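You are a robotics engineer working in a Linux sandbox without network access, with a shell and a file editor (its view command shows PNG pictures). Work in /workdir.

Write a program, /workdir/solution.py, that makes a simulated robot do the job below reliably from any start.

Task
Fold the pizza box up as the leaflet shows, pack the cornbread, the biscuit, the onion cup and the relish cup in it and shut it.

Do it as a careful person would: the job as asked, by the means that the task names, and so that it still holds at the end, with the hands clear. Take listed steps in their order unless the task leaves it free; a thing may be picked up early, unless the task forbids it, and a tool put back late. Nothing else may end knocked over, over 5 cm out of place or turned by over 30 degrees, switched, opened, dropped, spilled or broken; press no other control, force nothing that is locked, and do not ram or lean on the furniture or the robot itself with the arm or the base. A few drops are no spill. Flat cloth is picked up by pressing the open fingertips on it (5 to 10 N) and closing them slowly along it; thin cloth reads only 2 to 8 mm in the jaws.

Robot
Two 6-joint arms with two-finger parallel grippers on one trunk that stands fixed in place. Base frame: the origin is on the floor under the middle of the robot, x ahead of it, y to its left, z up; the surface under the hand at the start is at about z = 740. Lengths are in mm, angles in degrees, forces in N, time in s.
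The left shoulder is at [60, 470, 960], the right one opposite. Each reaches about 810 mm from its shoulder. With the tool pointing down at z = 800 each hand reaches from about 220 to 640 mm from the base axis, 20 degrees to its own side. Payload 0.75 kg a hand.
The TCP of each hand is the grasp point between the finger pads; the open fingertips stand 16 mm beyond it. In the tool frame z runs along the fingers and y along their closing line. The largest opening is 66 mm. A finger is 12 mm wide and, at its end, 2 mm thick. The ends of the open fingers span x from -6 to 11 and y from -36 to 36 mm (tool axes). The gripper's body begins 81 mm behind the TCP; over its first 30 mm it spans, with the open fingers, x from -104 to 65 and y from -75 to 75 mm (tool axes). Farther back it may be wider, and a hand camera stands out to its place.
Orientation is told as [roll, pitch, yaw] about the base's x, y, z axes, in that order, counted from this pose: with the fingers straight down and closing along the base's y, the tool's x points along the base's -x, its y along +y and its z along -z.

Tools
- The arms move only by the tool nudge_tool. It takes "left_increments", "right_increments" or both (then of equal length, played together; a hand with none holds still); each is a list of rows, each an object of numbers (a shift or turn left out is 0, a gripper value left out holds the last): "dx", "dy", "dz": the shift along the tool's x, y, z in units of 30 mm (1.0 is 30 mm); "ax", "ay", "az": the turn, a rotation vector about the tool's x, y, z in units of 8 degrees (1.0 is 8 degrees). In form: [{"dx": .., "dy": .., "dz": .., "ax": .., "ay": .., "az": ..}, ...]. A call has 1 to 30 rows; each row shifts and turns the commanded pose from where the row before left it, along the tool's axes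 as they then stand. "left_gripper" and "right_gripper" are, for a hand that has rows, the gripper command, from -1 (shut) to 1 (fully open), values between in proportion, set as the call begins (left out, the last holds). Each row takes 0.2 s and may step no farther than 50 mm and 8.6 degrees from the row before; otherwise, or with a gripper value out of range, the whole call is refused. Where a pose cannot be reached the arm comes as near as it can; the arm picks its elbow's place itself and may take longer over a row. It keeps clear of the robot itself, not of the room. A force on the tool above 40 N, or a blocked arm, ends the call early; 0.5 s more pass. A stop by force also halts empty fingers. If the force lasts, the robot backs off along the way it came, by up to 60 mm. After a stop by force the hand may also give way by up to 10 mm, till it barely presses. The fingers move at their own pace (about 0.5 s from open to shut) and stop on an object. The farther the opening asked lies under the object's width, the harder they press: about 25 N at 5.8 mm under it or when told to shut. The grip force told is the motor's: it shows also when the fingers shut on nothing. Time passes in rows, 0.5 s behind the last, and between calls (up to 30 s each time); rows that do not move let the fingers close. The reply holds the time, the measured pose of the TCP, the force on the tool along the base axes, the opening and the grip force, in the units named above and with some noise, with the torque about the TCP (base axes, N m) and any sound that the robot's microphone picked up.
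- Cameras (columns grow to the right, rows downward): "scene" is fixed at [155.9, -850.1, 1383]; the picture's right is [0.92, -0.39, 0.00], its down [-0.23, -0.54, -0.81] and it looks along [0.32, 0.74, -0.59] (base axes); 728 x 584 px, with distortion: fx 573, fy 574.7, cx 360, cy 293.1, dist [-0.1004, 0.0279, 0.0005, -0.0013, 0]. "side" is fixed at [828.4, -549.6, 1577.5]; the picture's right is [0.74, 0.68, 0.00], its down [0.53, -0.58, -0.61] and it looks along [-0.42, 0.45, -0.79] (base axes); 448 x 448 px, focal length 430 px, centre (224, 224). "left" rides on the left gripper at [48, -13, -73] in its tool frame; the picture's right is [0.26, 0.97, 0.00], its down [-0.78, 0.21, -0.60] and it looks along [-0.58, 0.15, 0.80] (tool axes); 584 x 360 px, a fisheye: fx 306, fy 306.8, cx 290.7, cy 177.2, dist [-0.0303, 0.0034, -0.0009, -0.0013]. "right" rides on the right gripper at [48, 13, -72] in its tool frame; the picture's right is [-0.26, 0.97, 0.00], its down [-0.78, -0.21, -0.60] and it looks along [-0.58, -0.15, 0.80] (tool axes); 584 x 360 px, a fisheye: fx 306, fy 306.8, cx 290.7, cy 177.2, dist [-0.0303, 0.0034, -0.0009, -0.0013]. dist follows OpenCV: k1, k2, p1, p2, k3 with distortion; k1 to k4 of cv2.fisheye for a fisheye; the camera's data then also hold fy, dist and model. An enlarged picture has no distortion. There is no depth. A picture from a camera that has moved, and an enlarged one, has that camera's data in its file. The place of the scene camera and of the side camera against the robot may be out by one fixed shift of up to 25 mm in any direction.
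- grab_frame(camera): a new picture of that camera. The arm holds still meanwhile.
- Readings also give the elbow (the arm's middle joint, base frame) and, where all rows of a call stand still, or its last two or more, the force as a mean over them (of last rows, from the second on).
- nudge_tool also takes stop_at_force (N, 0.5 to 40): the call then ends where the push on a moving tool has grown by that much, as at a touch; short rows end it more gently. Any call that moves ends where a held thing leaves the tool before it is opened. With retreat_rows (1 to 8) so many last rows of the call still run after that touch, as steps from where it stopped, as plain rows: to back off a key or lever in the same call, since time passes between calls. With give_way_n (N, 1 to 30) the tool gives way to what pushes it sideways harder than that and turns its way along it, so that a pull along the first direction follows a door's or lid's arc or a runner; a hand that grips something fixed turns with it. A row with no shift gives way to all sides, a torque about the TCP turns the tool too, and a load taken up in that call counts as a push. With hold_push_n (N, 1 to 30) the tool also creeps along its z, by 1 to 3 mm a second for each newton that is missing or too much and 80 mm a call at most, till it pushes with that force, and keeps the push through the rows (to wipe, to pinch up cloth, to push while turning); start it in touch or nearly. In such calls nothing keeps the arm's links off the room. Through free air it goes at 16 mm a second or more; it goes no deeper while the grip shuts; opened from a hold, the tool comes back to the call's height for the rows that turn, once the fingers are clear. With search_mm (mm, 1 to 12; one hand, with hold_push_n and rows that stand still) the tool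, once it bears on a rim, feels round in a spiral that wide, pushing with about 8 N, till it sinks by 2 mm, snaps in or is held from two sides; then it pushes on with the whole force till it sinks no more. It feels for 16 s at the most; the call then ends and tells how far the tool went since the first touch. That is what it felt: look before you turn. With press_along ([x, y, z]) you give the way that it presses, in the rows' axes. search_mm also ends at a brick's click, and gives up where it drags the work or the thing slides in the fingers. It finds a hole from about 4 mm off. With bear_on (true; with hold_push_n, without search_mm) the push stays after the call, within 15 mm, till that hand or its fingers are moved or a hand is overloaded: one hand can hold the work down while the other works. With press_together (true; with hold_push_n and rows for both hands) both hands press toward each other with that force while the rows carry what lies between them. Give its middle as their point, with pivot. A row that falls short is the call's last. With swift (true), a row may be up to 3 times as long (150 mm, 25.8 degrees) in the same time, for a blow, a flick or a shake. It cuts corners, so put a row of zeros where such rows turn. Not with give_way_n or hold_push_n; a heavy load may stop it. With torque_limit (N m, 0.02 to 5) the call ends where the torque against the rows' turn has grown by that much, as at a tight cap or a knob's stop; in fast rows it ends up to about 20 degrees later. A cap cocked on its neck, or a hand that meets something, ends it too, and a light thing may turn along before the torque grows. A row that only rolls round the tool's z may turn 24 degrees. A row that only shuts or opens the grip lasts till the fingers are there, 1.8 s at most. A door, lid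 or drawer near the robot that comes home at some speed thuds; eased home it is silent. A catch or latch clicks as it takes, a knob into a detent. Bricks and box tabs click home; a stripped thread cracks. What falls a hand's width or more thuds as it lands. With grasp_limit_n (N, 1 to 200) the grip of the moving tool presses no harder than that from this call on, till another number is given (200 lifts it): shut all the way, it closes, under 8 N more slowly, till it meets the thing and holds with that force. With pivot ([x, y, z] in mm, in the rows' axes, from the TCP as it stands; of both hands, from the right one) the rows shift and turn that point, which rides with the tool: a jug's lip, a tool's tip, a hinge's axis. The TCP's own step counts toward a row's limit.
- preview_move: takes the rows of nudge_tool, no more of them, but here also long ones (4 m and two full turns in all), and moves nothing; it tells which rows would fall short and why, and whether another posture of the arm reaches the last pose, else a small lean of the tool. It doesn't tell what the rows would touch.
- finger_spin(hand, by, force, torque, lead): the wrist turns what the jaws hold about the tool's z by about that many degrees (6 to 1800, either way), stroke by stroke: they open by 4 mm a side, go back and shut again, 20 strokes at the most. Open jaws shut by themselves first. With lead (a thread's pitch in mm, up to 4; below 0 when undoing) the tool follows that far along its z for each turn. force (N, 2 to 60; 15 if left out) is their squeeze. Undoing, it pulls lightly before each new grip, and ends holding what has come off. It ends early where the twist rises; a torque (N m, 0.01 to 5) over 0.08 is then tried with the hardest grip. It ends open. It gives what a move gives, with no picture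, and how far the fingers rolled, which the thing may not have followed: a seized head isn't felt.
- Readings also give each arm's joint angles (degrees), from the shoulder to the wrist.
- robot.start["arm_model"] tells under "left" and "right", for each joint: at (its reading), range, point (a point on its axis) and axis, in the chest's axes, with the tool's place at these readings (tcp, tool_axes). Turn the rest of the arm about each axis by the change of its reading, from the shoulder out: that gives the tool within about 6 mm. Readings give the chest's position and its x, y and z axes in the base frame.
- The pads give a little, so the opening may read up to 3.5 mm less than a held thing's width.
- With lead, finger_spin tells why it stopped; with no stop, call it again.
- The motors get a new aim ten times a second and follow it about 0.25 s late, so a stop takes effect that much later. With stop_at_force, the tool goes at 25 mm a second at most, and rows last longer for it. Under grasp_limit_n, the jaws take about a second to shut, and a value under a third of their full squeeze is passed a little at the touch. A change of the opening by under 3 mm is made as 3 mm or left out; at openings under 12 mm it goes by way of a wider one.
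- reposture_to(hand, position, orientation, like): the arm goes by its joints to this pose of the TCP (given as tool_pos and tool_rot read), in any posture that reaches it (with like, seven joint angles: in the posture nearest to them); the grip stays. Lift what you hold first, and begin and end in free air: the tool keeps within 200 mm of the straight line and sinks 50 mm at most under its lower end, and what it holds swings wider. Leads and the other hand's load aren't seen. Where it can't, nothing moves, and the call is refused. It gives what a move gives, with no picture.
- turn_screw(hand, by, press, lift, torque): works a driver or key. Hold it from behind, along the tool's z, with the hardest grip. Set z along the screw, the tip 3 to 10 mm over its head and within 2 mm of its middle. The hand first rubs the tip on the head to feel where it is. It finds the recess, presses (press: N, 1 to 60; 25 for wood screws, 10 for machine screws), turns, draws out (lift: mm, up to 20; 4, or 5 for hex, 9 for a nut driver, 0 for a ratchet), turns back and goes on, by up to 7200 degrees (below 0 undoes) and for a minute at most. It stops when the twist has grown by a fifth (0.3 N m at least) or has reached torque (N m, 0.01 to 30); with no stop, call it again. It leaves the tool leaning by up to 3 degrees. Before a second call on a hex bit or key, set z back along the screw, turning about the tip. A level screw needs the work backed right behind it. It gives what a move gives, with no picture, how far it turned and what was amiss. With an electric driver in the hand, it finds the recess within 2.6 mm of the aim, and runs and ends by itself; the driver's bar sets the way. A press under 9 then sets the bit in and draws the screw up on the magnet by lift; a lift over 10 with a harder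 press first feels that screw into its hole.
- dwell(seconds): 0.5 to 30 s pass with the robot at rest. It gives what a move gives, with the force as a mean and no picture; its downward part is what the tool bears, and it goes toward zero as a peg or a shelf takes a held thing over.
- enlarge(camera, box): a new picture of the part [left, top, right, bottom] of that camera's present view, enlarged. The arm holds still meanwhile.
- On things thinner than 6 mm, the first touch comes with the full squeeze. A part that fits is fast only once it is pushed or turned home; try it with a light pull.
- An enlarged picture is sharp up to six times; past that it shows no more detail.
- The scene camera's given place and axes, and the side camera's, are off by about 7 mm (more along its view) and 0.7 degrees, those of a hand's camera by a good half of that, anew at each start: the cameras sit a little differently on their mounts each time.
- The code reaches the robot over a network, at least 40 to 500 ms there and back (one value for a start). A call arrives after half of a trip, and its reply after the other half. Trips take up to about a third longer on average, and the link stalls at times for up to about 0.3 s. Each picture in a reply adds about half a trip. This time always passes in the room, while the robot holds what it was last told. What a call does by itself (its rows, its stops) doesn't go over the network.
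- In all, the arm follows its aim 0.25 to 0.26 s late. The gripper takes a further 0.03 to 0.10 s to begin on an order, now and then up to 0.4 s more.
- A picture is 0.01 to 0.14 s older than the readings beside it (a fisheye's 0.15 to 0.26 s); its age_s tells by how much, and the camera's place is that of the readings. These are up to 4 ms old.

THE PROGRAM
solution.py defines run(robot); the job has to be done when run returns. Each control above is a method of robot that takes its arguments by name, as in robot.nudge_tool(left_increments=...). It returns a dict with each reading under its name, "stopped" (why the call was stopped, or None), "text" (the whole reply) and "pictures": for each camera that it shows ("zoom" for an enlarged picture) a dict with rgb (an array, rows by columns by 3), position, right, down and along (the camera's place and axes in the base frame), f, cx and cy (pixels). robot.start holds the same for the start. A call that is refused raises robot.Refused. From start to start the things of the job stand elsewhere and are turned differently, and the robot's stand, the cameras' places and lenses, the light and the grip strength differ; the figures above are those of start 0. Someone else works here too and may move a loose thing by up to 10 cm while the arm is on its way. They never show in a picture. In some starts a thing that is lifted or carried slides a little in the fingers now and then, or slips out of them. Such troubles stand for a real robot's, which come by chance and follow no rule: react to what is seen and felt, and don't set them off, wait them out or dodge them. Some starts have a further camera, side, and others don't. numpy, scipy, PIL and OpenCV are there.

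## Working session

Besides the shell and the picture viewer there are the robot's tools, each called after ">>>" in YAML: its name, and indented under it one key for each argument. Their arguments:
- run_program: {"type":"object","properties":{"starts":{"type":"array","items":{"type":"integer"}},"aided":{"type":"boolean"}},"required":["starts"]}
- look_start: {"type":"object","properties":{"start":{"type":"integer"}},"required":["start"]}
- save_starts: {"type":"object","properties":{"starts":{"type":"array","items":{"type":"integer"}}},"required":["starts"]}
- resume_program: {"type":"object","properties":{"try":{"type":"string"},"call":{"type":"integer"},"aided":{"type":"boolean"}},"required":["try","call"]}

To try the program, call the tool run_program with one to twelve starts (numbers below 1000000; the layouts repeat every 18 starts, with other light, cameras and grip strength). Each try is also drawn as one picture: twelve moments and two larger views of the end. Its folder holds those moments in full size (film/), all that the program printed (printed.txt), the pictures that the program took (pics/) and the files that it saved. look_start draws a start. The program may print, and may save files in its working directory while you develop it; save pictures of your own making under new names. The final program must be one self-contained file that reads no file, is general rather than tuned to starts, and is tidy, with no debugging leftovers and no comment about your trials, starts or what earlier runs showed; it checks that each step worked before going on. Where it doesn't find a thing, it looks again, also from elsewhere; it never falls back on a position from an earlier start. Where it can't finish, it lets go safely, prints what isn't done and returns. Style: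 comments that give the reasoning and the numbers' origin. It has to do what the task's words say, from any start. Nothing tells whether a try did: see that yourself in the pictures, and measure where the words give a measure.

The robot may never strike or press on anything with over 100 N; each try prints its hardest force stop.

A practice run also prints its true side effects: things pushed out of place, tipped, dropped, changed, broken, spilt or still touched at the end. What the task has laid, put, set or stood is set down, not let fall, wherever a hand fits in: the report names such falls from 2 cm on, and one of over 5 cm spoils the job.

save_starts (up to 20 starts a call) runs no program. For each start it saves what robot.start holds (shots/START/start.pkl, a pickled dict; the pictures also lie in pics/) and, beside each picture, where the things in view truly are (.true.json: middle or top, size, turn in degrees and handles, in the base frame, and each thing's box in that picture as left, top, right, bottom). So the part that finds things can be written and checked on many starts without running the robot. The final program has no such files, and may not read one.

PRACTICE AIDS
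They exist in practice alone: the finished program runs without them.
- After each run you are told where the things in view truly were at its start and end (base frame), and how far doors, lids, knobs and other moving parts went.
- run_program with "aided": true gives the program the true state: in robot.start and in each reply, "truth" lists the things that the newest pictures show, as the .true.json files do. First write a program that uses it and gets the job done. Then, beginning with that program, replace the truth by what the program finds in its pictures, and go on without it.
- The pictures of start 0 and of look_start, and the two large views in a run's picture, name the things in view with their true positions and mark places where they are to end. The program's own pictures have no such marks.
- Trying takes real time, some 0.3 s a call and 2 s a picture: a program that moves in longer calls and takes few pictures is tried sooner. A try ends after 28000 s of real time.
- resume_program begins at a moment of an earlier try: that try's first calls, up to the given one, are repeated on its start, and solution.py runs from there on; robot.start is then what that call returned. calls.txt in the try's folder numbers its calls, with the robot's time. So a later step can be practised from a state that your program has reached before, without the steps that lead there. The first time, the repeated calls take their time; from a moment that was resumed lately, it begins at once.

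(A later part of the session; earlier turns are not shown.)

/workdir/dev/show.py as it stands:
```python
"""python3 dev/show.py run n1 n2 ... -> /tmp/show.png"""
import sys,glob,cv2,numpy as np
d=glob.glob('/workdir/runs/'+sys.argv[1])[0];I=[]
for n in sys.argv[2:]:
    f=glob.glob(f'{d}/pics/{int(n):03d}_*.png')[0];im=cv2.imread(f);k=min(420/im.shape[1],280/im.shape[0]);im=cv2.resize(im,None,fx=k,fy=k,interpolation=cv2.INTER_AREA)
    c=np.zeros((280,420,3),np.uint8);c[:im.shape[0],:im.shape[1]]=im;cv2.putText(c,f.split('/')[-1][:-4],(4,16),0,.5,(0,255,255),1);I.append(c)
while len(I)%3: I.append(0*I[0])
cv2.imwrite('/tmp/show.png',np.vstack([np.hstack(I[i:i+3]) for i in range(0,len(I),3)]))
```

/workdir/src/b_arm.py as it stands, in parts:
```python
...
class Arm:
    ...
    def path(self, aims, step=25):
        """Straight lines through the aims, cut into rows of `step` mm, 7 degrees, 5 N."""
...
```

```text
truly, at the end (base frame, mm): pizza box wall top middle [388.0, 44.0, 806.0], turned to 94.8 degrees (shut 90.0, open 0.0); pizza box front wall middle [388.0, 47.0, 780.0], turned to 89.5 degrees (shut 90.0, open 0.0); pizza box inner wall middle [388.0, 40.0, 780.0], turned to 84.4 degrees (shut 90.0, open 0.0); pizza box lid flap middle [388.0, 36.0, 780.0], turned to 86.0 degrees (shut 90.0, open 0.0); sheet pan middle [517.0, 191.0, 757.0], turned -111.0 degrees; pizza box lid middle [390.0, -57.0, 804.0], turned to 93.8 degrees (shut 90.0, open 0.0); pizza box right side middle [298.0, -51.0, 780.0], turned to 89.8 degrees (shut 90.0, open 0.0); pizza box left lid wing middle [476.0, -52.0, 783.0], turned to 90.3 degrees (shut 90.0, open 0.0); pizza box left side middle [481.0, -48.0, 780.0], turned to 89.8 degrees (shut 90.0, open 0.0); black packing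 board middle [495.0, -208.0, 746.0], turned -89.0 degrees; pizza box back wall middle [391.0, -147.0, 780.0], turned to 87.7 degrees (shut 90.0, open 0.0)
truly, parts that move: pizza box right side turns from 90 (shut) to 0 (open) degrees: -0 at the start, -0.1 to 137.8 on the way, 89.8 at the end; pizza box right front ear turns from 90 (shut) to 0 (open) degrees: -0 at the start, -4.6 to 145.4 on the way, 89.6 at the end; pizza box right back ear turns from 90 (shut) to 0 (open) degrees: 0 at the start, -4.7 to 150.6 on the way, 89.1 at the end; pizza box front wall turns from 90 (shut) to 0 (open) degrees: -0 at the start, -7.5 to 90.4 on the way, 89.5 at the end; pizza box wall top turns from 90 (shut) to 0 (open) degrees: -0 at the start, -0.2 to 95 on the way, 94.8 at the end; pizza box back wall turns from 90 (shut) to 0 (open) degrees: -0 at the start, -0 to 89.5 on the way, 87.7 at the end; pizza box inner wall turns from 90 (shut) to 0 (open) degrees: 0 at the start, 0 to 108.8 on the way, 84.4 at the end; pizza box left side turns from 90 (shut) to 0 (open) degrees: 0 at the start, 0 to 138.8 on the way, 89.8 at the end
The box is folded, packed and shut.

start 36012: the program ran to its end; ended at 1349 s after 800 calls; force stops 0; side effects: none; picture: runs/080_start36012/film.png
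truly, at the start (base frame, mm): pizza box middle [408.0, -102.0, 754.0], turned 180.0 degrees; cornbread middle [305.0, 183.0, 774.0], turned -78.0 degrees; pizza box inside top [408.0, -104.0, 755.0], turned 180.0 degrees; biscuit middle [380.0, 199.0, 769.0], turned 102.0 degrees; onion cup middle [452.0, 222.0, 773.0], turned 101.0 degrees; relish cup middle [529.0, 209.0, 766.0], turned 89.0 degrees; sheet pan middle [434.0, 251.0, 757.0], turned -65.0 degrees; pizza box right side middle [289.0, -102.0, 754.0], turned to -0.0 degrees (shut 90.0, open 0.0); pizza box right front ear middle [290.0, 21.0, 754.0], turned to -0.0 degrees (shut 90.0, open 0.0); pizza box front wall middle [408.0, 21.0, 754.0], turned to -0.0 degrees (shut 90.0, open 0.0); black packing board middle [408.0, -124.0, 746.0], turned -90.0 degrees; pizza box right back ear middle [289.0, -225.0, 753.0], turned to 0.0 degrees (shut 90.0, open 0.0); pizza box wall top middle [408.0, 51.0, 754.0], turned to 0.0 degrees (shut 90.0, open 0.0); pizza box inner wall middle [408.0, 80.0, 753.0], turned to 0.0 degrees (shut 90.0, open 0.0); pizza box back wall middle [407.0, -225.0, 753.0], turned to 0.0 degrees (shut 90.0, open 0.0); pizza box left side middle [526.0, -102.0, 754.0], turned to -0.0 degrees (shut 90.0, open 0.0)
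truly, at the end (base frame, mm): pizza box wall top middle [377.0, 39.0, 806.0], turned to 93.9 degrees (shut 90.0, open 0.0); pizza box front wall middle [377.0, 42.0, 780.0], turned to 89.5 degrees (shut 90.0, open 0.0); sheet pan middle [433.0, 252.0, 757.0], turned -65.0 degrees; pizza box inner wall middle [377.0, 35.0, 780.0], turned to 85.4 degrees (shut 90.0, open 0.0); pizza box lid flap middle [377.0, 30.0, 780.0], turned to 86.1 degrees (shut 90.0, open 0.0); pizza box lid middle [378.0, -62.0, 804.0], turned to 93.7 degrees (shut 90.0, open 0.0); pizza box right lid wing middle [292.0, -59.0, 783.0], turned to 93.2 degrees (shut 90.0, open 0.0); pizza box right side middle [286.0, -55.0, 780.0], turned to 89.8 degrees (shut 90.0, open 0.0); pizza box left lid wing middle [463.0, -59.0, 783.0], turned to 94.2 degrees (shut 90.0, open 0.0); pizza box left side middle [469.0, -54.0, 780.0], turned to 89.8 degrees (shut 90.0, open 0.0); pizza box back wall middle [378.0, -152.0, 780.0], turned to 87.7 degrees (shut 90.0, open 0.0); black packing board middle [407.0, -123.0, 746.0], turned -90.0 degrees
truly, parts that move: pizza box right side turns from 90 (shut) to 0 (open) degrees: -0 at the start, -0 to 138 on the way, 89.8 at the end; pizza box right front ear turns from 90 (shut) to 0 (open) degrees: -0 at the start, -5 to 148.1 on the way, 89.6 at the end; pizza box front wall turns from 90 (shut) to 0 (open) degrees: -0 at the start, -7.9 to 90.5 on the way, 89.5 at the end; pizza box right back ear turns from 90 (shut) to 0 (open) degrees: 0 at the start, -5.2 to 150.1 on the way, 88.6 at the end; pizza box wall top turns from 90 (shut) to 0 (open) degrees: 0 at the start, -0.2 to 95 on the way, 93.9 at the end; pizza box inner wall turns from 90 (shut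) to 0 (open) degrees: 0 at the start, 0 to 108.9 on the way, 85.4 at the end; pizza box back wall turns from 90 (shut) to 0 (open) degrees: 0 at the start, 0 to 87.7 on the way, 87.7 at the end; pizza box left side turns from 90 (shut) to 0 (open) degrees: -0 at the start, -0 to 138.3 on the way, 89.8 at the end
Trouble (start the sides): the left hand does not hold the near side
The box is folded, packed and shut.

start 36013: the program ran to its end; ended at 1395 s after 761 calls; force stops 0; side effects: none; picture: runs/080_start36013/film.png
truly, at the start (base frame, mm): pizza box middle [444.0, -143.0, 754.0], turned -180.0 degrees; cornbread middle [325.0, 170.0, 770.0], turned -87.0 degrees; pizza box inside top [444.0, -145.0, 755.0], turned -180.0 degrees; biscuit middle [405.0, 174.0, 769.0], turned 89.0 degrees; onion cup middle [482.0, 194.0, 770.0], turned 78.0 degrees; relish cup middle [533.0, 170.0, 774.0], turned 80.0 degrees; pizza box right side middle [326.0, -143.0, 754.0], turned to 0.0 degrees (shut 90.0, open 0.0); pizza box right front ear middle [326.0, -21.0, 754.0], turned to -0.0 degrees (shut 90.0, open 0.0); sheet pan middle [422.0, 199.0, 757.0], turned -84.0 degrees; pizza box front wall middle [444.0, -20.0, 754.0], turned to -0.0 degrees (shut 90.0, open 0.0); black packing board middle [444.0, -165.0, 746.0], turned -90.0 degrees; pizza box wall top middle [444.0, 10.0, 754.0], turned to 0.0 degrees (shut 90.0, open 0.0); pizza box right back ear middle [326.0, -266.0, 753.0], turned to 0.0 degrees (shut 90.0, open 0.0); pizza box inner wall middle [443.0, 39.0, 753.0], turned to 0.0 degrees (shut 90.0, open 0.0); pizza box back wall middle [444.0, -267.0, 753.0], turned to 0.0 degrees (shut 90.0, open 0.0); pizza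 box left side middle [562.0, -143.0, 754.0], turned to -0.0 degrees (shut 90.0, open 0.0)
truly, at the end (base frame, mm): pizza box wall top middle [377.0, 41.0, 806.0], turned to 94.2 degrees (shut 90.0, open 0.0); sheet pan middle [421.0, 200.0, 757.0], turned -84.0 degrees; pizza box front wall middle [377.0, 44.0, 780.0], turned to 89.5 degrees (shut 90.0, open 0.0); pizza box inner wall middle [378.0, 37.0, 780.0], turned to 85.1 degrees (shut 90.0, open 0.0); pizza box lid flap middle [378.0, 33.0, 781.0], turned to 86.4 degrees (shut 90.0, open 0.0); pizza box lid middle [381.0, -60.0, 805.0], turned to 93.4 degrees (shut 90.0, open 0.0); pizza box right side middle [289.0, -56.0, 780.0], turned to 89.8 degrees (shut 90.0, open 0.0); pizza box left side middle [472.0, -49.0, 780.0], turned to 89.8 degrees (shut 90.0, open 0.0); pizza box back wall middle [384.0, -150.0, 780.0], turned to 87.7 degrees (shut 90.0, open 0.0); black packing board middle [443.0, -164.0, 746.0], turned -90.0 degrees
truly, parts that move: pizza box right side turns from 90 (shut) to 0 (open) degrees: 0 at the start, 0 to 137.1 on the way, 89.8 at the end; pizza box right front ear turns from 90 (shut) to 0 (open) degrees: -0 at the start, -3.7 to 145.7 on the way, 89.6 at the end; pizza box front wall turns from 90 (shut) to 0 (open) degrees: -0 at the start, -6.7 to 90.5 on the way, 89.5 at the end; pizza box wall top turns from 90 (shut) to 0 (open) degrees: 0 at the start, -0.2 to 95.1 on the way, 94.2 at the end; pizza box right back ear turns from 90 (shut) to 0 (open) degrees: 0 at the start, -4 to 149.7 on the way, 89.5 at the end; pizza box inner wall turns from 90 (shut) to 0 (open) degrees: 0 at the start, 0 to 108.8 on the way, 85.1 at the end; pizza box back wall turns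 from 90 (shut) to 0 (open) degrees: 0 at the start, 0 to 89.3 on the way, 87.7 at the end; pizza box left side turns from 90 (shut) to 0 (open) degrees: -0 at the start, -0 to 137.8 on the way, 89.8 at the end
The box is folded, packed and shut.

start 36014: the program ran to its end; ended at 1327 s after 734 calls; force stops 0; side effects: none; picture: runs/080_start36014/film.png
truly, at the start (base frame, mm): pizza box middle [441.0, -165.0, 753.0], turned 179.0 degrees; cornbread middle [328.0, 150.0, 766.0], turned -88.0 degrees; pizza box inside top [441.0, -167.0, 755.0], turned 179.0 degrees; biscuit middle [408.0, 149.0, 765.0], turned 89.0 degrees; onion cup middle [488.0, 168.0, 770.0], turned 89.0 degrees; relish cup middle [565.0, 165.0, 770.0], turned 89.0 degrees; pizza box right side middle [323.0, -163.0, 753.0], turned to 0.0 degrees (shut 90.0, open 0.0); pizza box right front ear middle [325.0, -41.0, 753.0], turned to -0.0 degrees (shut 90.0, open 0.0); sheet pan middle [460.0, 214.0, 757.0], turned 50.0 degrees; black packing board middle [440.0, -187.0, 746.0], turned -91.0 degrees; pizza box front wall middle [443.0, -42.0, 753.0], turned to -0.0 degrees (shut 90.0, open 0.0); pizza box right back ear middle [321.0, -286.0, 753.0], turned to 0.0 degrees (shut 90.0, open 0.0); pizza box inner wall middle [444.0, 18.0, 753.0], turned to 0.0 degrees (shut 90.0, open 0.0); pizza box wall top middle [443.0, -12.0, 753.0], turned to -0.0 degrees (shut 90.0, open 0.0); pizza box back wall middle [439.0, -288.0, 753.0], turned to -0.0 degrees (shut 90.0, open 0.0); pizza box left side middle [559.0, -167.0, 753.0], turned to 0.0 degrees (shut 90.0, open 0.0)
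truly, at the end (base frame, mm): pizza box wall top middle [380.0, 36.0, 806.0], turned to 94.8 degrees (shut 90.0, open 0.0); pizza box front wall middle [381.0, 39.0, 780.0], turned to 89.5 degrees (shut 90.0, open 0.0); sheet pan middle [459.0, 215.0, 757.0], turned 50.0 degrees; pizza box inner wall middle [380.0, 32.0, 780.0], turned to 84.4 degrees (shut 90.0, open 0.0); pizza box lid flap middle [380.0, 27.0, 779.0], turned to 85.9 degrees (shut 90.0, open 0.0); pizza box lid middle [379.0, -65.0, 804.0], turned to 93.9 degrees (shut 90.0, open 0.0); pizza box right lid wing middle [294.0, -61.0, 783.0], turned to 93.8 degrees (shut 90.0, open 0.0); pizza box right side middle [288.0, -57.0, 780.0], turned to 89.8 degrees (shut 90.0, open 0.0); pizza box left lid wing middle [464.0, -63.0, 783.0], turned to 95.1 degrees (shut 90.0, open 0.0); pizza box left side middle [471.0, -59.0, 780.0], turned to 89.8 degrees (shut 90.0, open 0.0); pizza box back wall middle [378.0, -156.0, 780.0], turned to 87.7 degrees (shut 90.0, open 0.0); black packing board middle [440.0, -186.0, 746.0], turned -91.0 degrees
truly, parts that move: pizza box right side turns from 90 (shut) to 0 (open) degrees: 0 at the start, 0 to 138.1 on the way, 89.8 at the end; pizza box right front ear turns from 90 (shut) to 0 (open) degrees: -0 at the start, -5.1 to 146.1 on the way, 89.6 at the end; pizza box front wall turns from 90 (shut) to 0 (open) degrees: -0 at the start, -7.1 to 90.4 on the way, 89.5 at the end; pizza box right back ear turns from 90 (shut) to 0 (open) degrees: 0 at the start, -5.2 to 150.9 on the way, 89.5 at the end; pizza box inner wall turns from 90 (shut) to 0 (open) degrees: 0 at the start, 0 to 108.4 on the way, 84.4 at the end; pizza box wall top turns from 90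 (shut) to 0 (open) degrees: -0 at the start, -0.1 to 95 on the way, 94.8 at the end; pizza box back wall turns from 90 (shut) to 0 (open) degrees: -0 at the start, -0 to 90.1 on the way, 87.7 at the end; pizza box left side turns from 90 (shut) to 0 (open) degrees: 0 at the start, 0 to 138.5 on the way, 89.8 at the end
The box is folded, packed and shut.

start 36016: the program ran to its end; ended at 1404 s after 735 calls; force stops 0; side effects: none; picture: runs/080_start36016/film.png
truly, at the start (base frame, mm): pizza box middle [447.0, -47.0, 753.0], turned -179.0 degrees; cornbread middle [324.0, 264.0, 766.0], turned -86.0 degrees; pizza box inside top [447.0, -49.0, 755.0], turned -179.0 degrees; biscuit middle [404.0, 266.0, 765.0], turned 91.0 degrees; onion cup middle [485.0, 271.0, 775.0], turned 92.0 degrees; relish cup middle [562.0, 268.0, 770.0], turned 91.0 degrees; pizza box right side middle [329.0, -49.0, 753.0], turned to -0.0 degrees (shut 90.0, open 0.0); pizza box right front ear middle [327.0, 74.0, 753.0], turned to 0.0 degrees (shut 90.0, open 0.0); pizza box right back ear middle [330.0, -171.0, 753.0], turned to 0.0 degrees (shut 90.0, open 0.0); black packing board middle [447.0, -69.0, 746.0], turned -89.0 degrees; sheet pan middle [483.0, 325.0, 757.0], turned -119.0 degrees; pizza box front wall middle [445.0, 76.0, 753.0], turned to 0.0 degrees (shut 90.0, open 0.0); pizza box back wall middle [448.0, -170.0, 753.0], turned to -0.0 degrees (shut 90.0, open 0.0); pizza box wall top middle [444.0, 106.0, 753.0], turned to 0.0 degrees (shut 90.0, open 0.0); pizza box inner wall middle [444.0, 135.0, 753.0], turned to 0.0 degrees (shut 90.0, open 0.0); pizza box right lid wing middle [342.0, -294.0, 753.0], turned to 0.0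 degrees (shut 90.0, open 0.0)
truly, at the end (base frame, mm): pizza box wall top middle [376.0, 37.0, 806.0], turned to 94.4 degrees (shut 90.0, open 0.0); pizza box front wall middle [376.0, 40.0, 780.0], turned to 89.5 degrees (shut 90.0, open 0.0); pizza box inner wall middle [376.0, 33.0, 780.0], turned to 84.8 degrees (shut 90.0, open 0.0); pizza box lid flap middle [376.0, 29.0, 780.0], turned to 86.0 degrees (shut 90.0, open 0.0); sheet pan middle [483.0, 325.0, 757.0], turned -119.0 degrees; pizza box lid middle [378.0, -64.0, 804.0], turned to 93.8 degrees (shut 90.0, open 0.0); pizza box right lid wing middle [292.0, -62.0, 783.0], turned to 92.9 degrees (shut 90.0, open 0.0); pizza box right side middle [286.0, -58.0, 780.0], turned to 89.8 degrees (shut 90.0, open 0.0); pizza box left lid wing middle [462.0, -60.0, 783.0], turned to 96.2 degrees (shut 90.0, open 0.0); pizza box left side middle [469.0, -55.0, 780.0], turned to 89.8 degrees (shut 90.0, open 0.0); black packing board middle [447.0, -68.0, 746.0], turned -89.0 degrees; pizza box back wall middle [379.0, -154.0, 780.0], turned to 87.7 degrees (shut 90.0, open 0.0)
truly, parts that move: pizza box right side turns from 90 (shut) to 0 (open) degrees: -0 at the start, -0 to 137.6 on the way, 89.8 at the end; pizza box right front ear turns from 90 (shut) to 0 (open) degrees: 0 at the start, -4.4 to 145 on the way, 89.6 at the end; pizza box right back ear turns from 90 (shut) to 0 (open) degrees: 0 at the start, -4.6 to 151.3 on the way, 89.5 at the end; pizza box front wall turns from 90 (shut) to 0 (open) degrees: 0 at the start, -7.6 to 90.4 on the way, 89.5 at the end; pizza box back wall turns from 90 (shut) to 0 (open) degrees: -0 at the start, -0.1 to 87.7 on the way, 87.7 at the end; pizza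 box wall top turns from 90 (shut) to 0 (open) degrees: 0 at the start, -0.1 to 95 on the way, 94.4 at the end; pizza box inner wall turns from 90 (shut) to 0 (open) degrees: 0 at the start, 0 to 109.7 on the way, 84.8 at the end; pizza box right lid wing turns from 90 (shut) to 0 (open) degrees: 0 at the start, 0 to 157.1 on the way, 92.9 at the end
The box is folded, packed and shut.

start 36017: the program ran to its end; ended at 1482 s after 810 calls; force stops 0; side effects: none; picture: runs/080_start36017/film.png
truly, at the start (base frame, mm): pizza box middle [440.0, -195.0, 753.0], turned -180.0 degrees; cornbread middle [319.0, 116.0, 766.0], turned -88.0 degrees; pizza box inside top [440.0, -197.0, 755.0], turned -180.0 degrees; biscuit middle [399.0, 137.0, 775.0], turned 90.0 degrees; onion cup middle [483.0, 164.0, 770.0], turned 83.0 degrees; relish cup middle [550.0, 137.0, 773.0], turned 84.0 degrees; sheet pan middle [418.0, 188.0, 757.0], turned 79.0 degrees; pizza box inner wall middle [438.0, -12.0, 753.0], turned to 0.0 degrees (shut 90.0, open 0.0); pizza box right side middle [321.0, -196.0, 753.0], turned to 0.0 degrees (shut 90.0, open 0.0); pizza box wall top middle [438.0, -42.0, 753.0], turned to 0.0 degrees (shut 90.0, open 0.0); pizza box right front ear middle [321.0, -73.0, 753.0], turned to -0.0 degrees (shut 90.0, open 0.0); pizza box front wall middle [439.0, -72.0, 753.0], turned to -0.0 degrees (shut 90.0, open 0.0); pizza box right back ear middle [322.0, -318.0, 753.0], turned to 0.0 degrees (shut 90.0, open 0.0); black packing board middle [440.0, -217.0, 746.0], turned -90.0 degrees; pizza box back wall middle [440.0, -318.0, 753.0], turned to 0.0 degrees (shut 90.0, open 0.0); pizza box left front ear middle [557.0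, -72.0, 753.0], turned to -0.0 degrees (shut 90.0, open 0.0)
truly, at the end (base frame, mm): pizza box wall top middle [382.0, 35.0, 806.0], turned to 94.2 degrees (shut 90.0, open 0.0); sheet pan middle [417.0, 189.0, 757.0], turned 79.0 degrees; pizza box front wall middle [382.0, 38.0, 780.0], turned to 89.5 degrees (shut 90.0, open 0.0); pizza box inner wall middle [381.0, 31.0, 780.0], turned to 85.0 degrees (shut 90.0, open 0.0); pizza box lid middle [379.0, -66.0, 803.0], turned to 94.3 degrees (shut 90.0, open 0.0); pizza box right side middle [288.0, -56.0, 780.0], turned to 89.8 degrees (shut 90.0, open 0.0); pizza box right lid wing middle [293.0, -61.0, 782.0], turned to 93.2 degrees (shut 90.0, open 0.0); pizza box left lid wing middle [464.0, -65.0, 782.0], turned to 94.1 degrees (shut 90.0, open 0.0); pizza box left side middle [471.0, -61.0, 780.0], turned to 89.8 degrees (shut 90.0, open 0.0); black packing board middle [439.0, -216.0, 746.0], turned -90.0 degrees; pizza box back wall middle [377.0, -156.0, 780.0], turned to 87.8 degrees (shut 90.0, open 0.0)
truly, parts that move: pizza box inner wall turns from 90 (shut) to 0 (open) degrees: 0 at the start, 0 to 110 on the way, 85 at the end; pizza box right side turns from 90 (shut) to 0 (open) degrees: 0 at the start, 0 to 138.3 on the way, 89.8 at the end; pizza box wall top turns from 90 (shut) to 0 (open) degrees: 0 at the start, -0.1 to 95 on the way, 94.2 at the end; pizza box right front ear turns from 90 (shut) to 0 (open) degrees: -0 at the start, -5.5 to 147.3 on the way, 89.6 at the end; pizza box front wall turns from 90 (shut) to 0 (open) degrees: -0 at the start, -7.7 to 90.4 on the way, 89.5 at the end; pizza box right back ear turns from 90 (shut) to 0 (open) degrees: 0 at the start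, -5.6 to 149.8 on the way, 88.6 at the end; pizza box back wall turns from 90 (shut) to 0 (open) degrees: 0 at the start, 0 to 89.9 on the way, 87.8 at the end; pizza box left front ear turns from 90 (shut) to 0 (open) degrees: -0 at the start, -6.1 to 146.6 on the way, 89.6 at the end
Trouble (pack the biscuit): the biscuit is not in the hand
The box is folded, packed and shut.
```

```bash
cd /workdir; cat /tmp/a.py; sed -i 's/075/080/' /tmp/a.py; python3 /tmp/a.py
```

```text
import glob,os,cv2,numpy as np
A=[]
for d in sorted(glob.glob('/workdir/runs/075*')):
    fs=sorted(glob.glob(d+'/pics/*left.png'),key=lambda f:int(os.path.basename(f).split('_')[0]))
    for f in (fs[-3],fs[-1]):
        im=cv2.imread(f)[75:255,175:375].copy();cv2.putText(im,d[-4:],(150,14),0,.5,(0,255,0),1);A.append(im)
cv2.imwrite('/tmp/a.png',np.vstack([np.hstack(A[i:i+6]) for i in (0,6,12,18)]))
```

View /tmp/a.png

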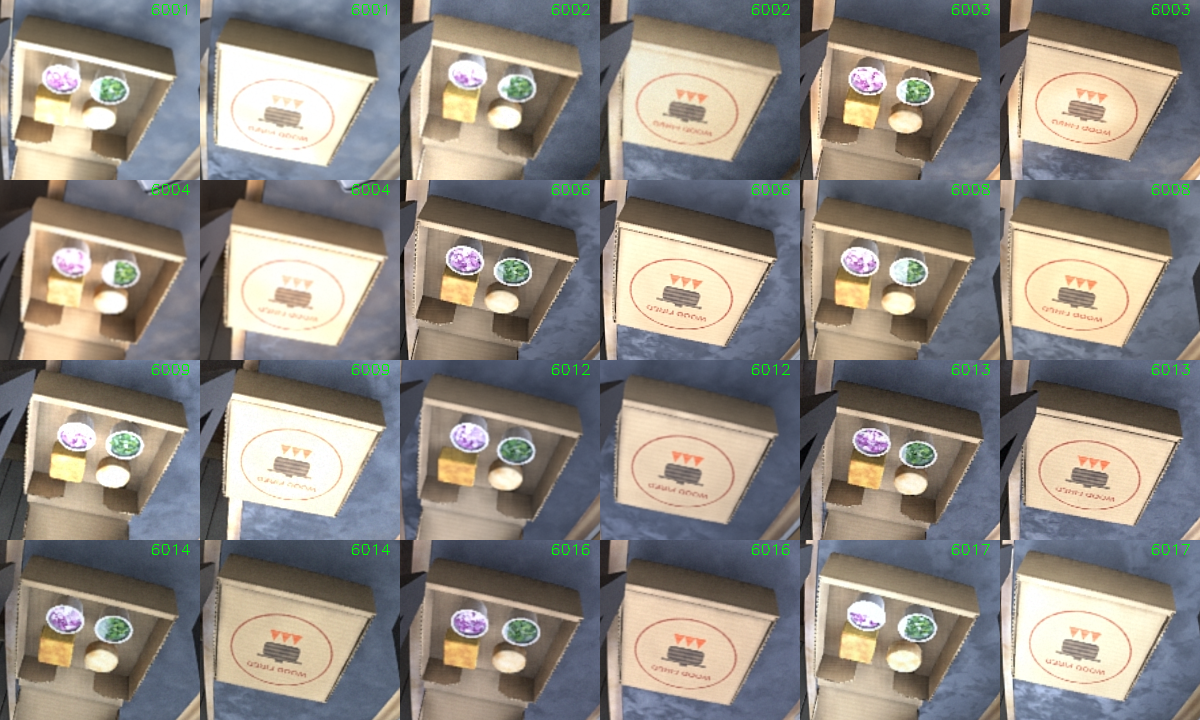

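```bash
cd /workdir; python3 - <<'E'
import glob,os
for s in ('36009','36002','36017'):
    d='/workdir/runs/080_start'+s
    C=[l.split() for l in open(d+'/calls.txt') if l[0].isdigit()]
    print(s,' '.join(c[0] for c in C if c[3]=='grab_frame' and os.path.exists('%s/pics/%03d_scene.png'%(d,int(c[0])))))
    print('  repost',[c[0] for c in C if c[3].startswith('repost')])
E
ls runs/080_start36017/pics | grep png | tail -45 | tr '\n' ' '
```

```text
36009 88 164 171 219 459 499 708 754 799 833 842 851
  repost ['2', '4']
36002 80 87 114 170 200 496 548 564 594 638 645 667 676
  repost ['2', '4']
36017 79 86 113 137 202 232 445 485 624 673 680 702 735 744 751 770
  repost ['2', '4', '654', '656']
724_side.png 725_left.png 735_scene.png 736_side.png 737_left.png 744_scene.png 745_side.png 746_left.png 751_scene.png 752_side.png 753_left.png 754_right.png 758_scene.png 759_side.png 760_left.png 770_scene.png 771_side.png 772_left.png 779_scene.png 780_side.png 781_left.png 786_scene.png 787_side.png 788_left.png 789_right.png 793_scene.png 794_side.png 795_left.png 803_scene.png 804_side.png 805_left.png 812_scene.png 813_side.png 814_left.png 819_scene.png 820_side.png 821_left.png 822_right.png 825_scene.png 826_side.png 827_left.png 851_scene.png 852_side.png 853_left.png 854_right.png 
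```

View /workdir/runs/080_start36009/film.png

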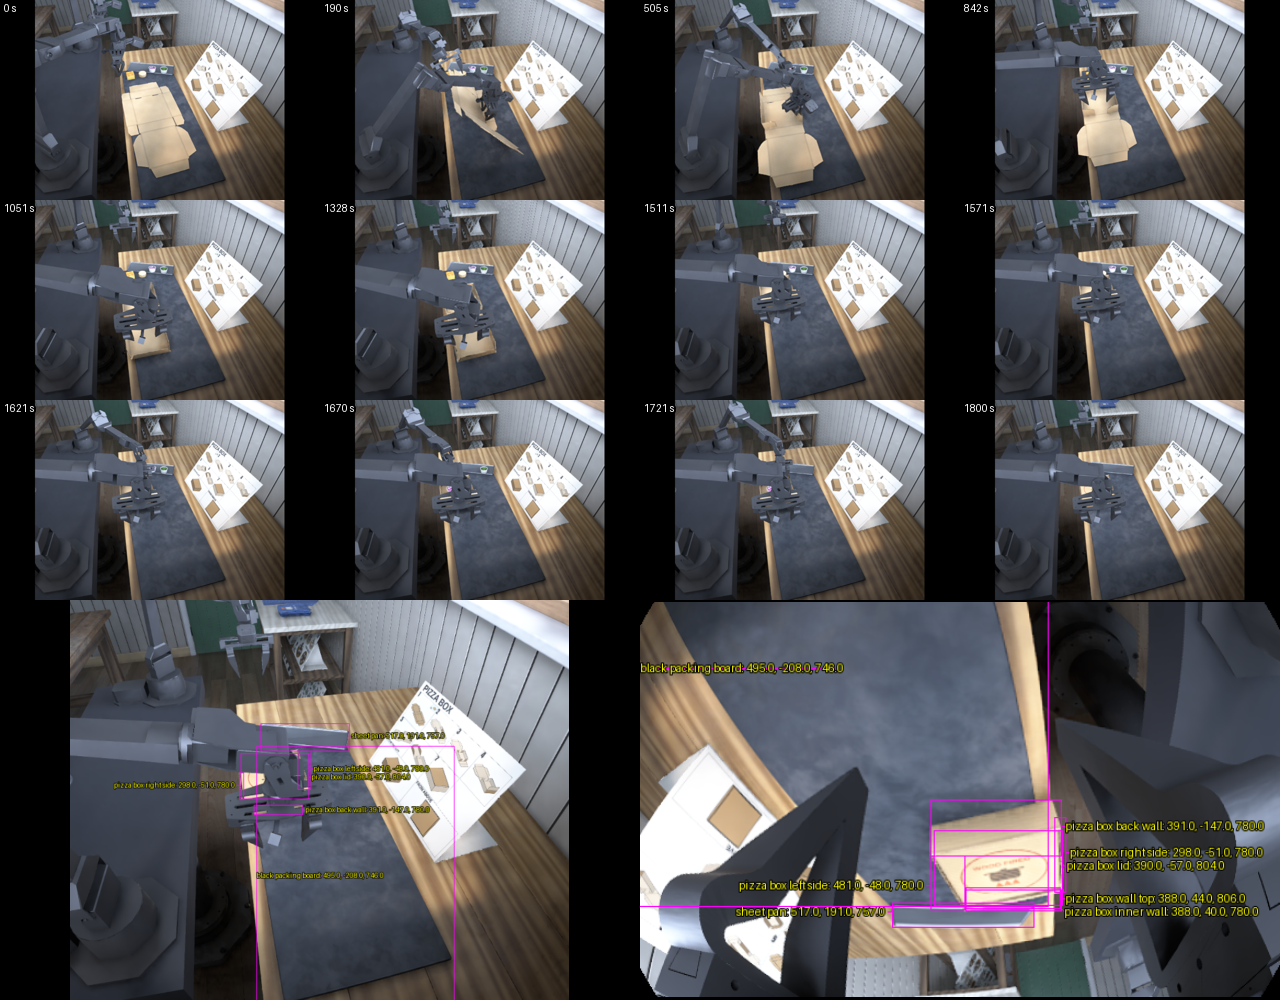

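```bash
cd /workdir; ls runs/080_start36017/pics | grep left.png | awk -F_ '$1>640 && $1<765 {printf "%s ",$1}'; N=$(ls runs/080_start36017/pics | grep left.png | awk -F_ '$1>660 && $1<755 {printf "%s ",$1}'); python3 dev/show.py 080_start36017 $N
```

```text
647 659 668 675 682 704 708 711 714 717 725 737 746 753 760 
```

View /tmp/show.png

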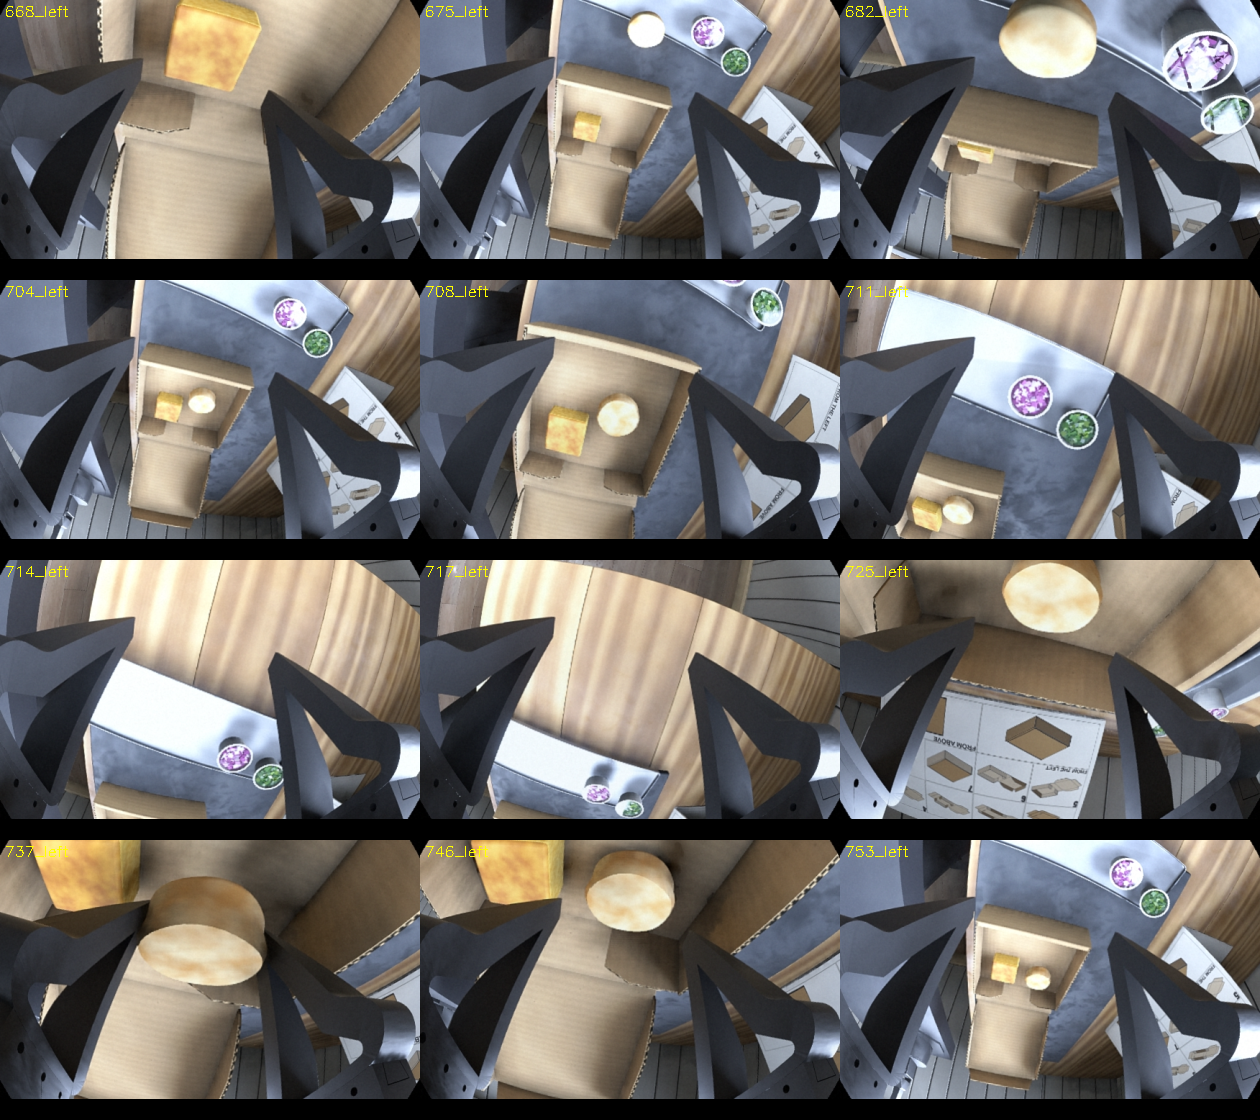

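```bash
cd /workdir; cmp solution.py keep/solution_v3.py && echo "v3 in place"
```

```text
v3 in place
```

>>> run_program:
  starts: [54000,54005,54007,54010,54011,54015,54019,54021,54027,54030,54032,54035]

```text
start 54000: the program ran to its end; ended at 1275 s after 745 calls; force stops 0; side effects: none; picture: runs/081_start54000/film.png
truly, at the start (base frame, mm): pizza box middle [452.0, -150.0, 753.0], turned -179.0 degrees; cornbread middle [334.0, 158.0, 770.0], turned -68.0 degrees; pizza box inside top [452.0, -152.0, 755.0], turned -179.0 degrees; biscuit middle [406.0, 170.0, 769.0], turned 103.0 degrees; onion cup middle [490.0, 164.0, 766.0], turned 91.0 degrees; relish cup middle [569.0, 165.0, 766.0], turned 91.0 degrees; pizza box right side middle [334.0, -151.0, 753.0], turned to 0.0 degrees (shut 90.0, open 0.0); pizza box right front ear middle [333.0, -29.0, 753.0], turned to -0.0 degrees (shut 90.0, open 0.0); pizza box front wall middle [451.0, -27.0, 753.0], turned to -0.0 degrees (shut 90.0, open 0.0); pizza box wall top middle [451.0, 3.0, 753.0], turned to -0.0 degrees (shut 90.0, open 0.0); black packing board middle [452.0, -172.0, 746.0], turned -89.0 degrees; pizza box inner wall middle [450.0, 33.0, 753.0], turned to 0.0 degrees (shut 90.0, open 0.0); pizza box right back ear middle [336.0, -274.0, 753.0], turned to 0.0 degrees (shut 90.0, open 0.0); pizza box back wall middle [454.0, -273.0, 753.0], turned to -0.0 degrees (shut 90.0, open 0.0); pizza box left side middle [570.0, -149.0, 753.0], turned to 0.0 degrees (shut 90.0, open 0.0); pizza box left front ear middle [569.0, -26.0, 753.0], turned to -0.0 degrees (shut 90.0, open 0.0)
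truly, at the end (base frame, mm): pizza box wall top middle [379.0, 33.0, 806.0], turned to 93.9 degrees (shut 90.0, open 0.0); sheet pan middle [435.0, 220.0, 757.0], turned 126.0 degrees; pizza box front wall middle [379.0, 36.0, 780.0], turned to 89.5 degrees (shut 90.0, open 0.0); pizza box inner wall middle [379.0, 29.0, 780.0], turned to 85.3 degrees (shut 90.0, open 0.0); pizza box lid middle [380.0, -68.0, 803.0], turned to 94.2 degrees (shut 90.0, open 0.0); pizza box right side middle [288.0, -61.0, 780.0], turned to 89.8 degrees (shut 90.0, open 0.0); pizza box right lid wing middle [294.0, -65.0, 782.0], turned to 95.3 degrees (shut 90.0, open 0.0); pizza box left side middle [471.0, -60.0, 780.0], turned to 89.8 degrees (shut 90.0, open 0.0); pizza box back wall middle [380.0, -158.0, 780.0], turned to 87.8 degrees (shut 90.0, open 0.0); black packing board middle [452.0, -171.0, 746.0], turned -89.0 degrees
truly, parts that move: pizza box right side turns from 90 (shut) to 0 (open) degrees: 0 at the start, 0 to 138.1 on the way, 89.8 at the end; pizza box right front ear turns from 90 (shut) to 0 (open) degrees: -0 at the start, -5.1 to 145.9 on the way, 89.6 at the end; pizza box front wall turns from 90 (shut) to 0 (open) degrees: -0 at the start, -8.4 to 90.4 on the way, 89.5 at the end; pizza box wall top turns from 90 (shut) to 0 (open) degrees: -0 at the start, -0 to 95.1 on the way, 93.9 at the end; pizza box inner wall turns from 90 (shut) to 0 (open) degrees: 0 at the start, 0 to 108.4 on the way, 85.3 at the end; pizza box right back ear turns from 90 (shut) to 0 (open) degrees: 0 at the start, -5.3 to 151.2 on the way, 89.3 at the end; pizza box back wall turns from 90 (shut) to 0 (open) degrees: -0 at the start, -0 to 89.8 on the way, 87.8 at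 the end; pizza box left side turns from 90 (shut) to 0 (open) degrees: 0 at the start, 0 to 138.3 on the way, 89.8 at the end
The box is folded, packed and shut.

start 54005: the program ran to its end; ended at 1296 s after 756 calls; force stops 0; side effects: none; picture: runs/081_start54005/film.png
truly, at the start (base frame, mm): pizza box middle [495.0, -56.0, 753.0], turned -180.0 degrees; cornbread middle [378.0, 256.0, 773.0], turned -86.0 degrees; pizza box inside top [495.0, -58.0, 755.0], turned -180.0 degrees; biscuit middle [455.0, 257.0, 769.0], turned 90.0 degrees; onion cup middle [534.0, 258.0, 770.0], turned 90.0 degrees; relish cup middle [609.0, 285.0, 770.0], turned 74.0 degrees; sheet pan middle [514.0, 287.0, 757.0], turned 94.0 degrees; pizza box right side middle [377.0, -57.0, 753.0], turned to 0.0 degrees (shut 90.0, open 0.0); pizza box inner wall middle [494.0, 127.0, 753.0], turned to 0.0 degrees (shut 90.0, open 0.0); pizza box right front ear middle [376.0, 66.0, 753.0], turned to -0.0 degrees (shut 90.0, open 0.0); pizza box wall top middle [494.0, 97.0, 753.0], turned to -0.0 degrees (shut 90.0, open 0.0); pizza box right back ear middle [378.0, -179.0, 753.0], turned to 0.0 degrees (shut 90.0, open 0.0); pizza box front wall middle [494.0, 67.0, 753.0], turned to -0.0 degrees (shut 90.0, open 0.0); black packing board middle [495.0, -78.0, 746.0], turned -90.0 degrees; pizza box back wall middle [496.0, -179.0, 753.0], turned to -0.0 degrees (shut 90.0, open 0.0); pizza box left front ear middle [612.0, 67.0, 753.0], turned to -0.0 degrees (shut 90.0, open 0.0)
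truly, at the end (base frame, mm): pizza box wall top middle [390.0, 27.0, 806.0], turned to 94.8 degrees (shut 90.0, open 0.0); pizza box front wall middle [390.0, 30.0, 780.0], turned to 89.5 degrees (shut 90.0, open 0.0); pizza box inner wall middle [390.0, 23.0, 780.0], turned to 84.4 degrees (shut 90.0, open 0.0); sheet pan middle [513.0, 287.0, 757.0], turned 94.0 degrees; pizza box lid middle [387.0, -74.0, 804.0], turned to 94.1 degrees (shut 90.0, open 0.0); pizza box right side middle [295.0, -64.0, 780.0], turned to 89.8 degrees (shut 90.0, open 0.0); pizza box right lid wing middle [300.0, -68.0, 783.0], turned to 91.5 degrees (shut 90.0, open 0.0); pizza box left side middle [479.0, -70.0, 780.0], turned to 89.8 degrees (shut 90.0, open 0.0); pizza box back wall middle [384.0, -164.0, 780.0], turned to 87.7 degrees (shut 90.0, open 0.0); black packing board middle [495.0, -77.0, 746.0], turned -90.0 degrees; pizza box right back ear middle [322.0, -158.0, 780.0], turned to 89.5 degrees (shut 90.0, open 0.0)
truly, parts that move: pizza box right side turns from 90 (shut) to 0 (open) degrees: 0 at the start, 0 to 137.5 on the way, 89.8 at the end; pizza box inner wall turns from 90 (shut) to 0 (open) degrees: 0 at the start, 0 to 108.4 on the way, 84.4 at the end; pizza box right front ear turns from 90 (shut) to 0 (open) degrees: -0 at the start, -4.3 to 146.4 on the way, 89.6 at the end; pizza box wall top turns from 90 (shut) to 0 (open) degrees: -0 at the start, -0.1 to 94.9 on the way, 94.8 at the end; pizza box right back ear turns from 90 (shut) to 0 (open) degrees: 0 at the start, -4.4 to 149.8 on the way, 89.5 at the end; pizza box front wall turns from 90 (shut) to 0 (open) degrees: -0 at the start, -5.9 to 90.4 on the way, 89.5 at the end; pizza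 box back wall turns from 90 (shut) to 0 (open) degrees: -0 at the start, -0 to 87.7 on the way, 87.7 at the end; pizza box left front ear turns from 90 (shut) to 0 (open) degrees: -0 at the start, -5.6 to 145.9 on the way, 89.6 at the end
The box is folded, packed and shut.

start 54007: the program ran to its end; ended at 1504 s after 758 calls; force stops 0; side effects: none; picture: runs/081_start54007/film.png
truly, at the start (base frame, mm): pizza box middle [445.0, -137.0, 753.0], turned 179.0 degrees; cornbread middle [331.0, 177.0, 770.0], turned -88.0 degrees; pizza box inside top [445.0, -139.0, 755.0], turned 179.0 degrees; biscuit middle [411.0, 177.0, 769.0], turned 89.0 degrees; onion cup middle [488.0, 179.0, 774.0], turned 88.0 degrees; relish cup middle [569.0, 175.0, 766.0], turned 89.0 degrees; sheet pan middle [422.0, 200.0, 757.0], turned 112.0 degrees; pizza box right side middle [327.0, -136.0, 753.0], turned to 0.0 degrees (shut 90.0, open 0.0); pizza box right front ear middle [329.0, -13.0, 753.0], turned to -0.0 degrees (shut 90.0, open 0.0); pizza box right back ear middle [326.0, -258.0, 753.0], turned to 0.0 degrees (shut 90.0, open 0.0); black packing board middle [445.0, -159.0, 746.0], turned -91.0 degrees; pizza box inner wall middle [447.0, 46.0, 753.0], turned to 0.0 degrees (shut 90.0, open 0.0); pizza box front wall middle [447.0, -14.0, 753.0], turned to -0.0 degrees (shut 90.0, open 0.0); pizza box back wall middle [444.0, -260.0, 753.0], turned to -0.0 degrees (shut 90.0, open 0.0); pizza box wall top middle [447.0, 16.0, 753.0], turned to -0.0 degrees (shut 90.0, open 0.0); pizza box left side middle [563.0, -138.0, 753.0], turned to 0.0 degrees (shut 90.0, open 0.0)
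truly, at the end (base frame, mm): pizza box wall top middle [381.0, 32.0, 806.0], turned to 93.9 degrees (shut 90.0, open 0.0); sheet pan middle [422.0, 200.0, 757.0], turned 112.0 degrees; pizza box front wall middle [381.0, 36.0, 780.0], turned to 89.5 degrees (shut 90.0, open 0.0); pizza box inner wall middle [381.0, 29.0, 780.0], turned to 85.3 degrees (shut 90.0, open 0.0); pizza box lid flap middle [381.0, 24.0, 782.0], turned to 86.6 degrees (shut 90.0, open 0.0); pizza box lid middle [380.0, -68.0, 805.0], turned to 93.2 degrees (shut 90.0, open 0.0); pizza box right side middle [289.0, -60.0, 780.0], turned to 89.8 degrees (shut 90.0, open 0.0); pizza box left lid wing middle [466.0, -66.0, 784.0], turned to 94.6 degrees (shut 90.0, open 0.0); pizza box left side middle [472.0, -62.0, 780.0], turned to 89.8 degrees (shut 90.0, open 0.0); pizza box back wall middle [380.0, -159.0, 780.0], turned to 87.7 degrees (shut 90.0, open 0.0); black packing board middle [445.0, -158.0, 746.0], turned -91.0 degrees
truly, parts that move: pizza box right side turns from 90 (shut) to 0 (open) degrees: 0 at the start, 0 to 138.2 on the way, 89.8 at the end; pizza box right front ear turns from 90 (shut) to 0 (open) degrees: -0 at the start, -5.3 to 145.5 on the way, 89.6 at the end; pizza box right back ear turns from 90 (shut) to 0 (open) degrees: 0 at the start, -5.4 to 150.5 on the way, 89.5 at the end; pizza box inner wall turns from 90 (shut) to 0 (open) degrees: 0 at the start, 0 to 110.3 on the way, 85.3 at the end; pizza box front wall turns from 90 (shut) to 0 (open) degrees: -0 at the start, -6.8 to 90.4 on the way, 89.5 at the end; pizza box back wall turns from 90 (shut) to 0 (open) degrees: -0 at the start, -0 to 90.3 on the way, 87.7 at the end; pizza box wall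 top turns from 90 (shut) to 0 (open) degrees: -0 at the start, -0.1 to 95.1 on the way, 93.9 at the end; pizza box left side turns from 90 (shut) to 0 (open) degrees: 0 at the start, 0 to 138.7 on the way, 89.8 at the end
The box is folded, packed and shut.

start 54010: the program ran to its end; ended at 1307 s after 736 calls; force stops 0; side effects: none; picture: runs/081_start54010/film.png
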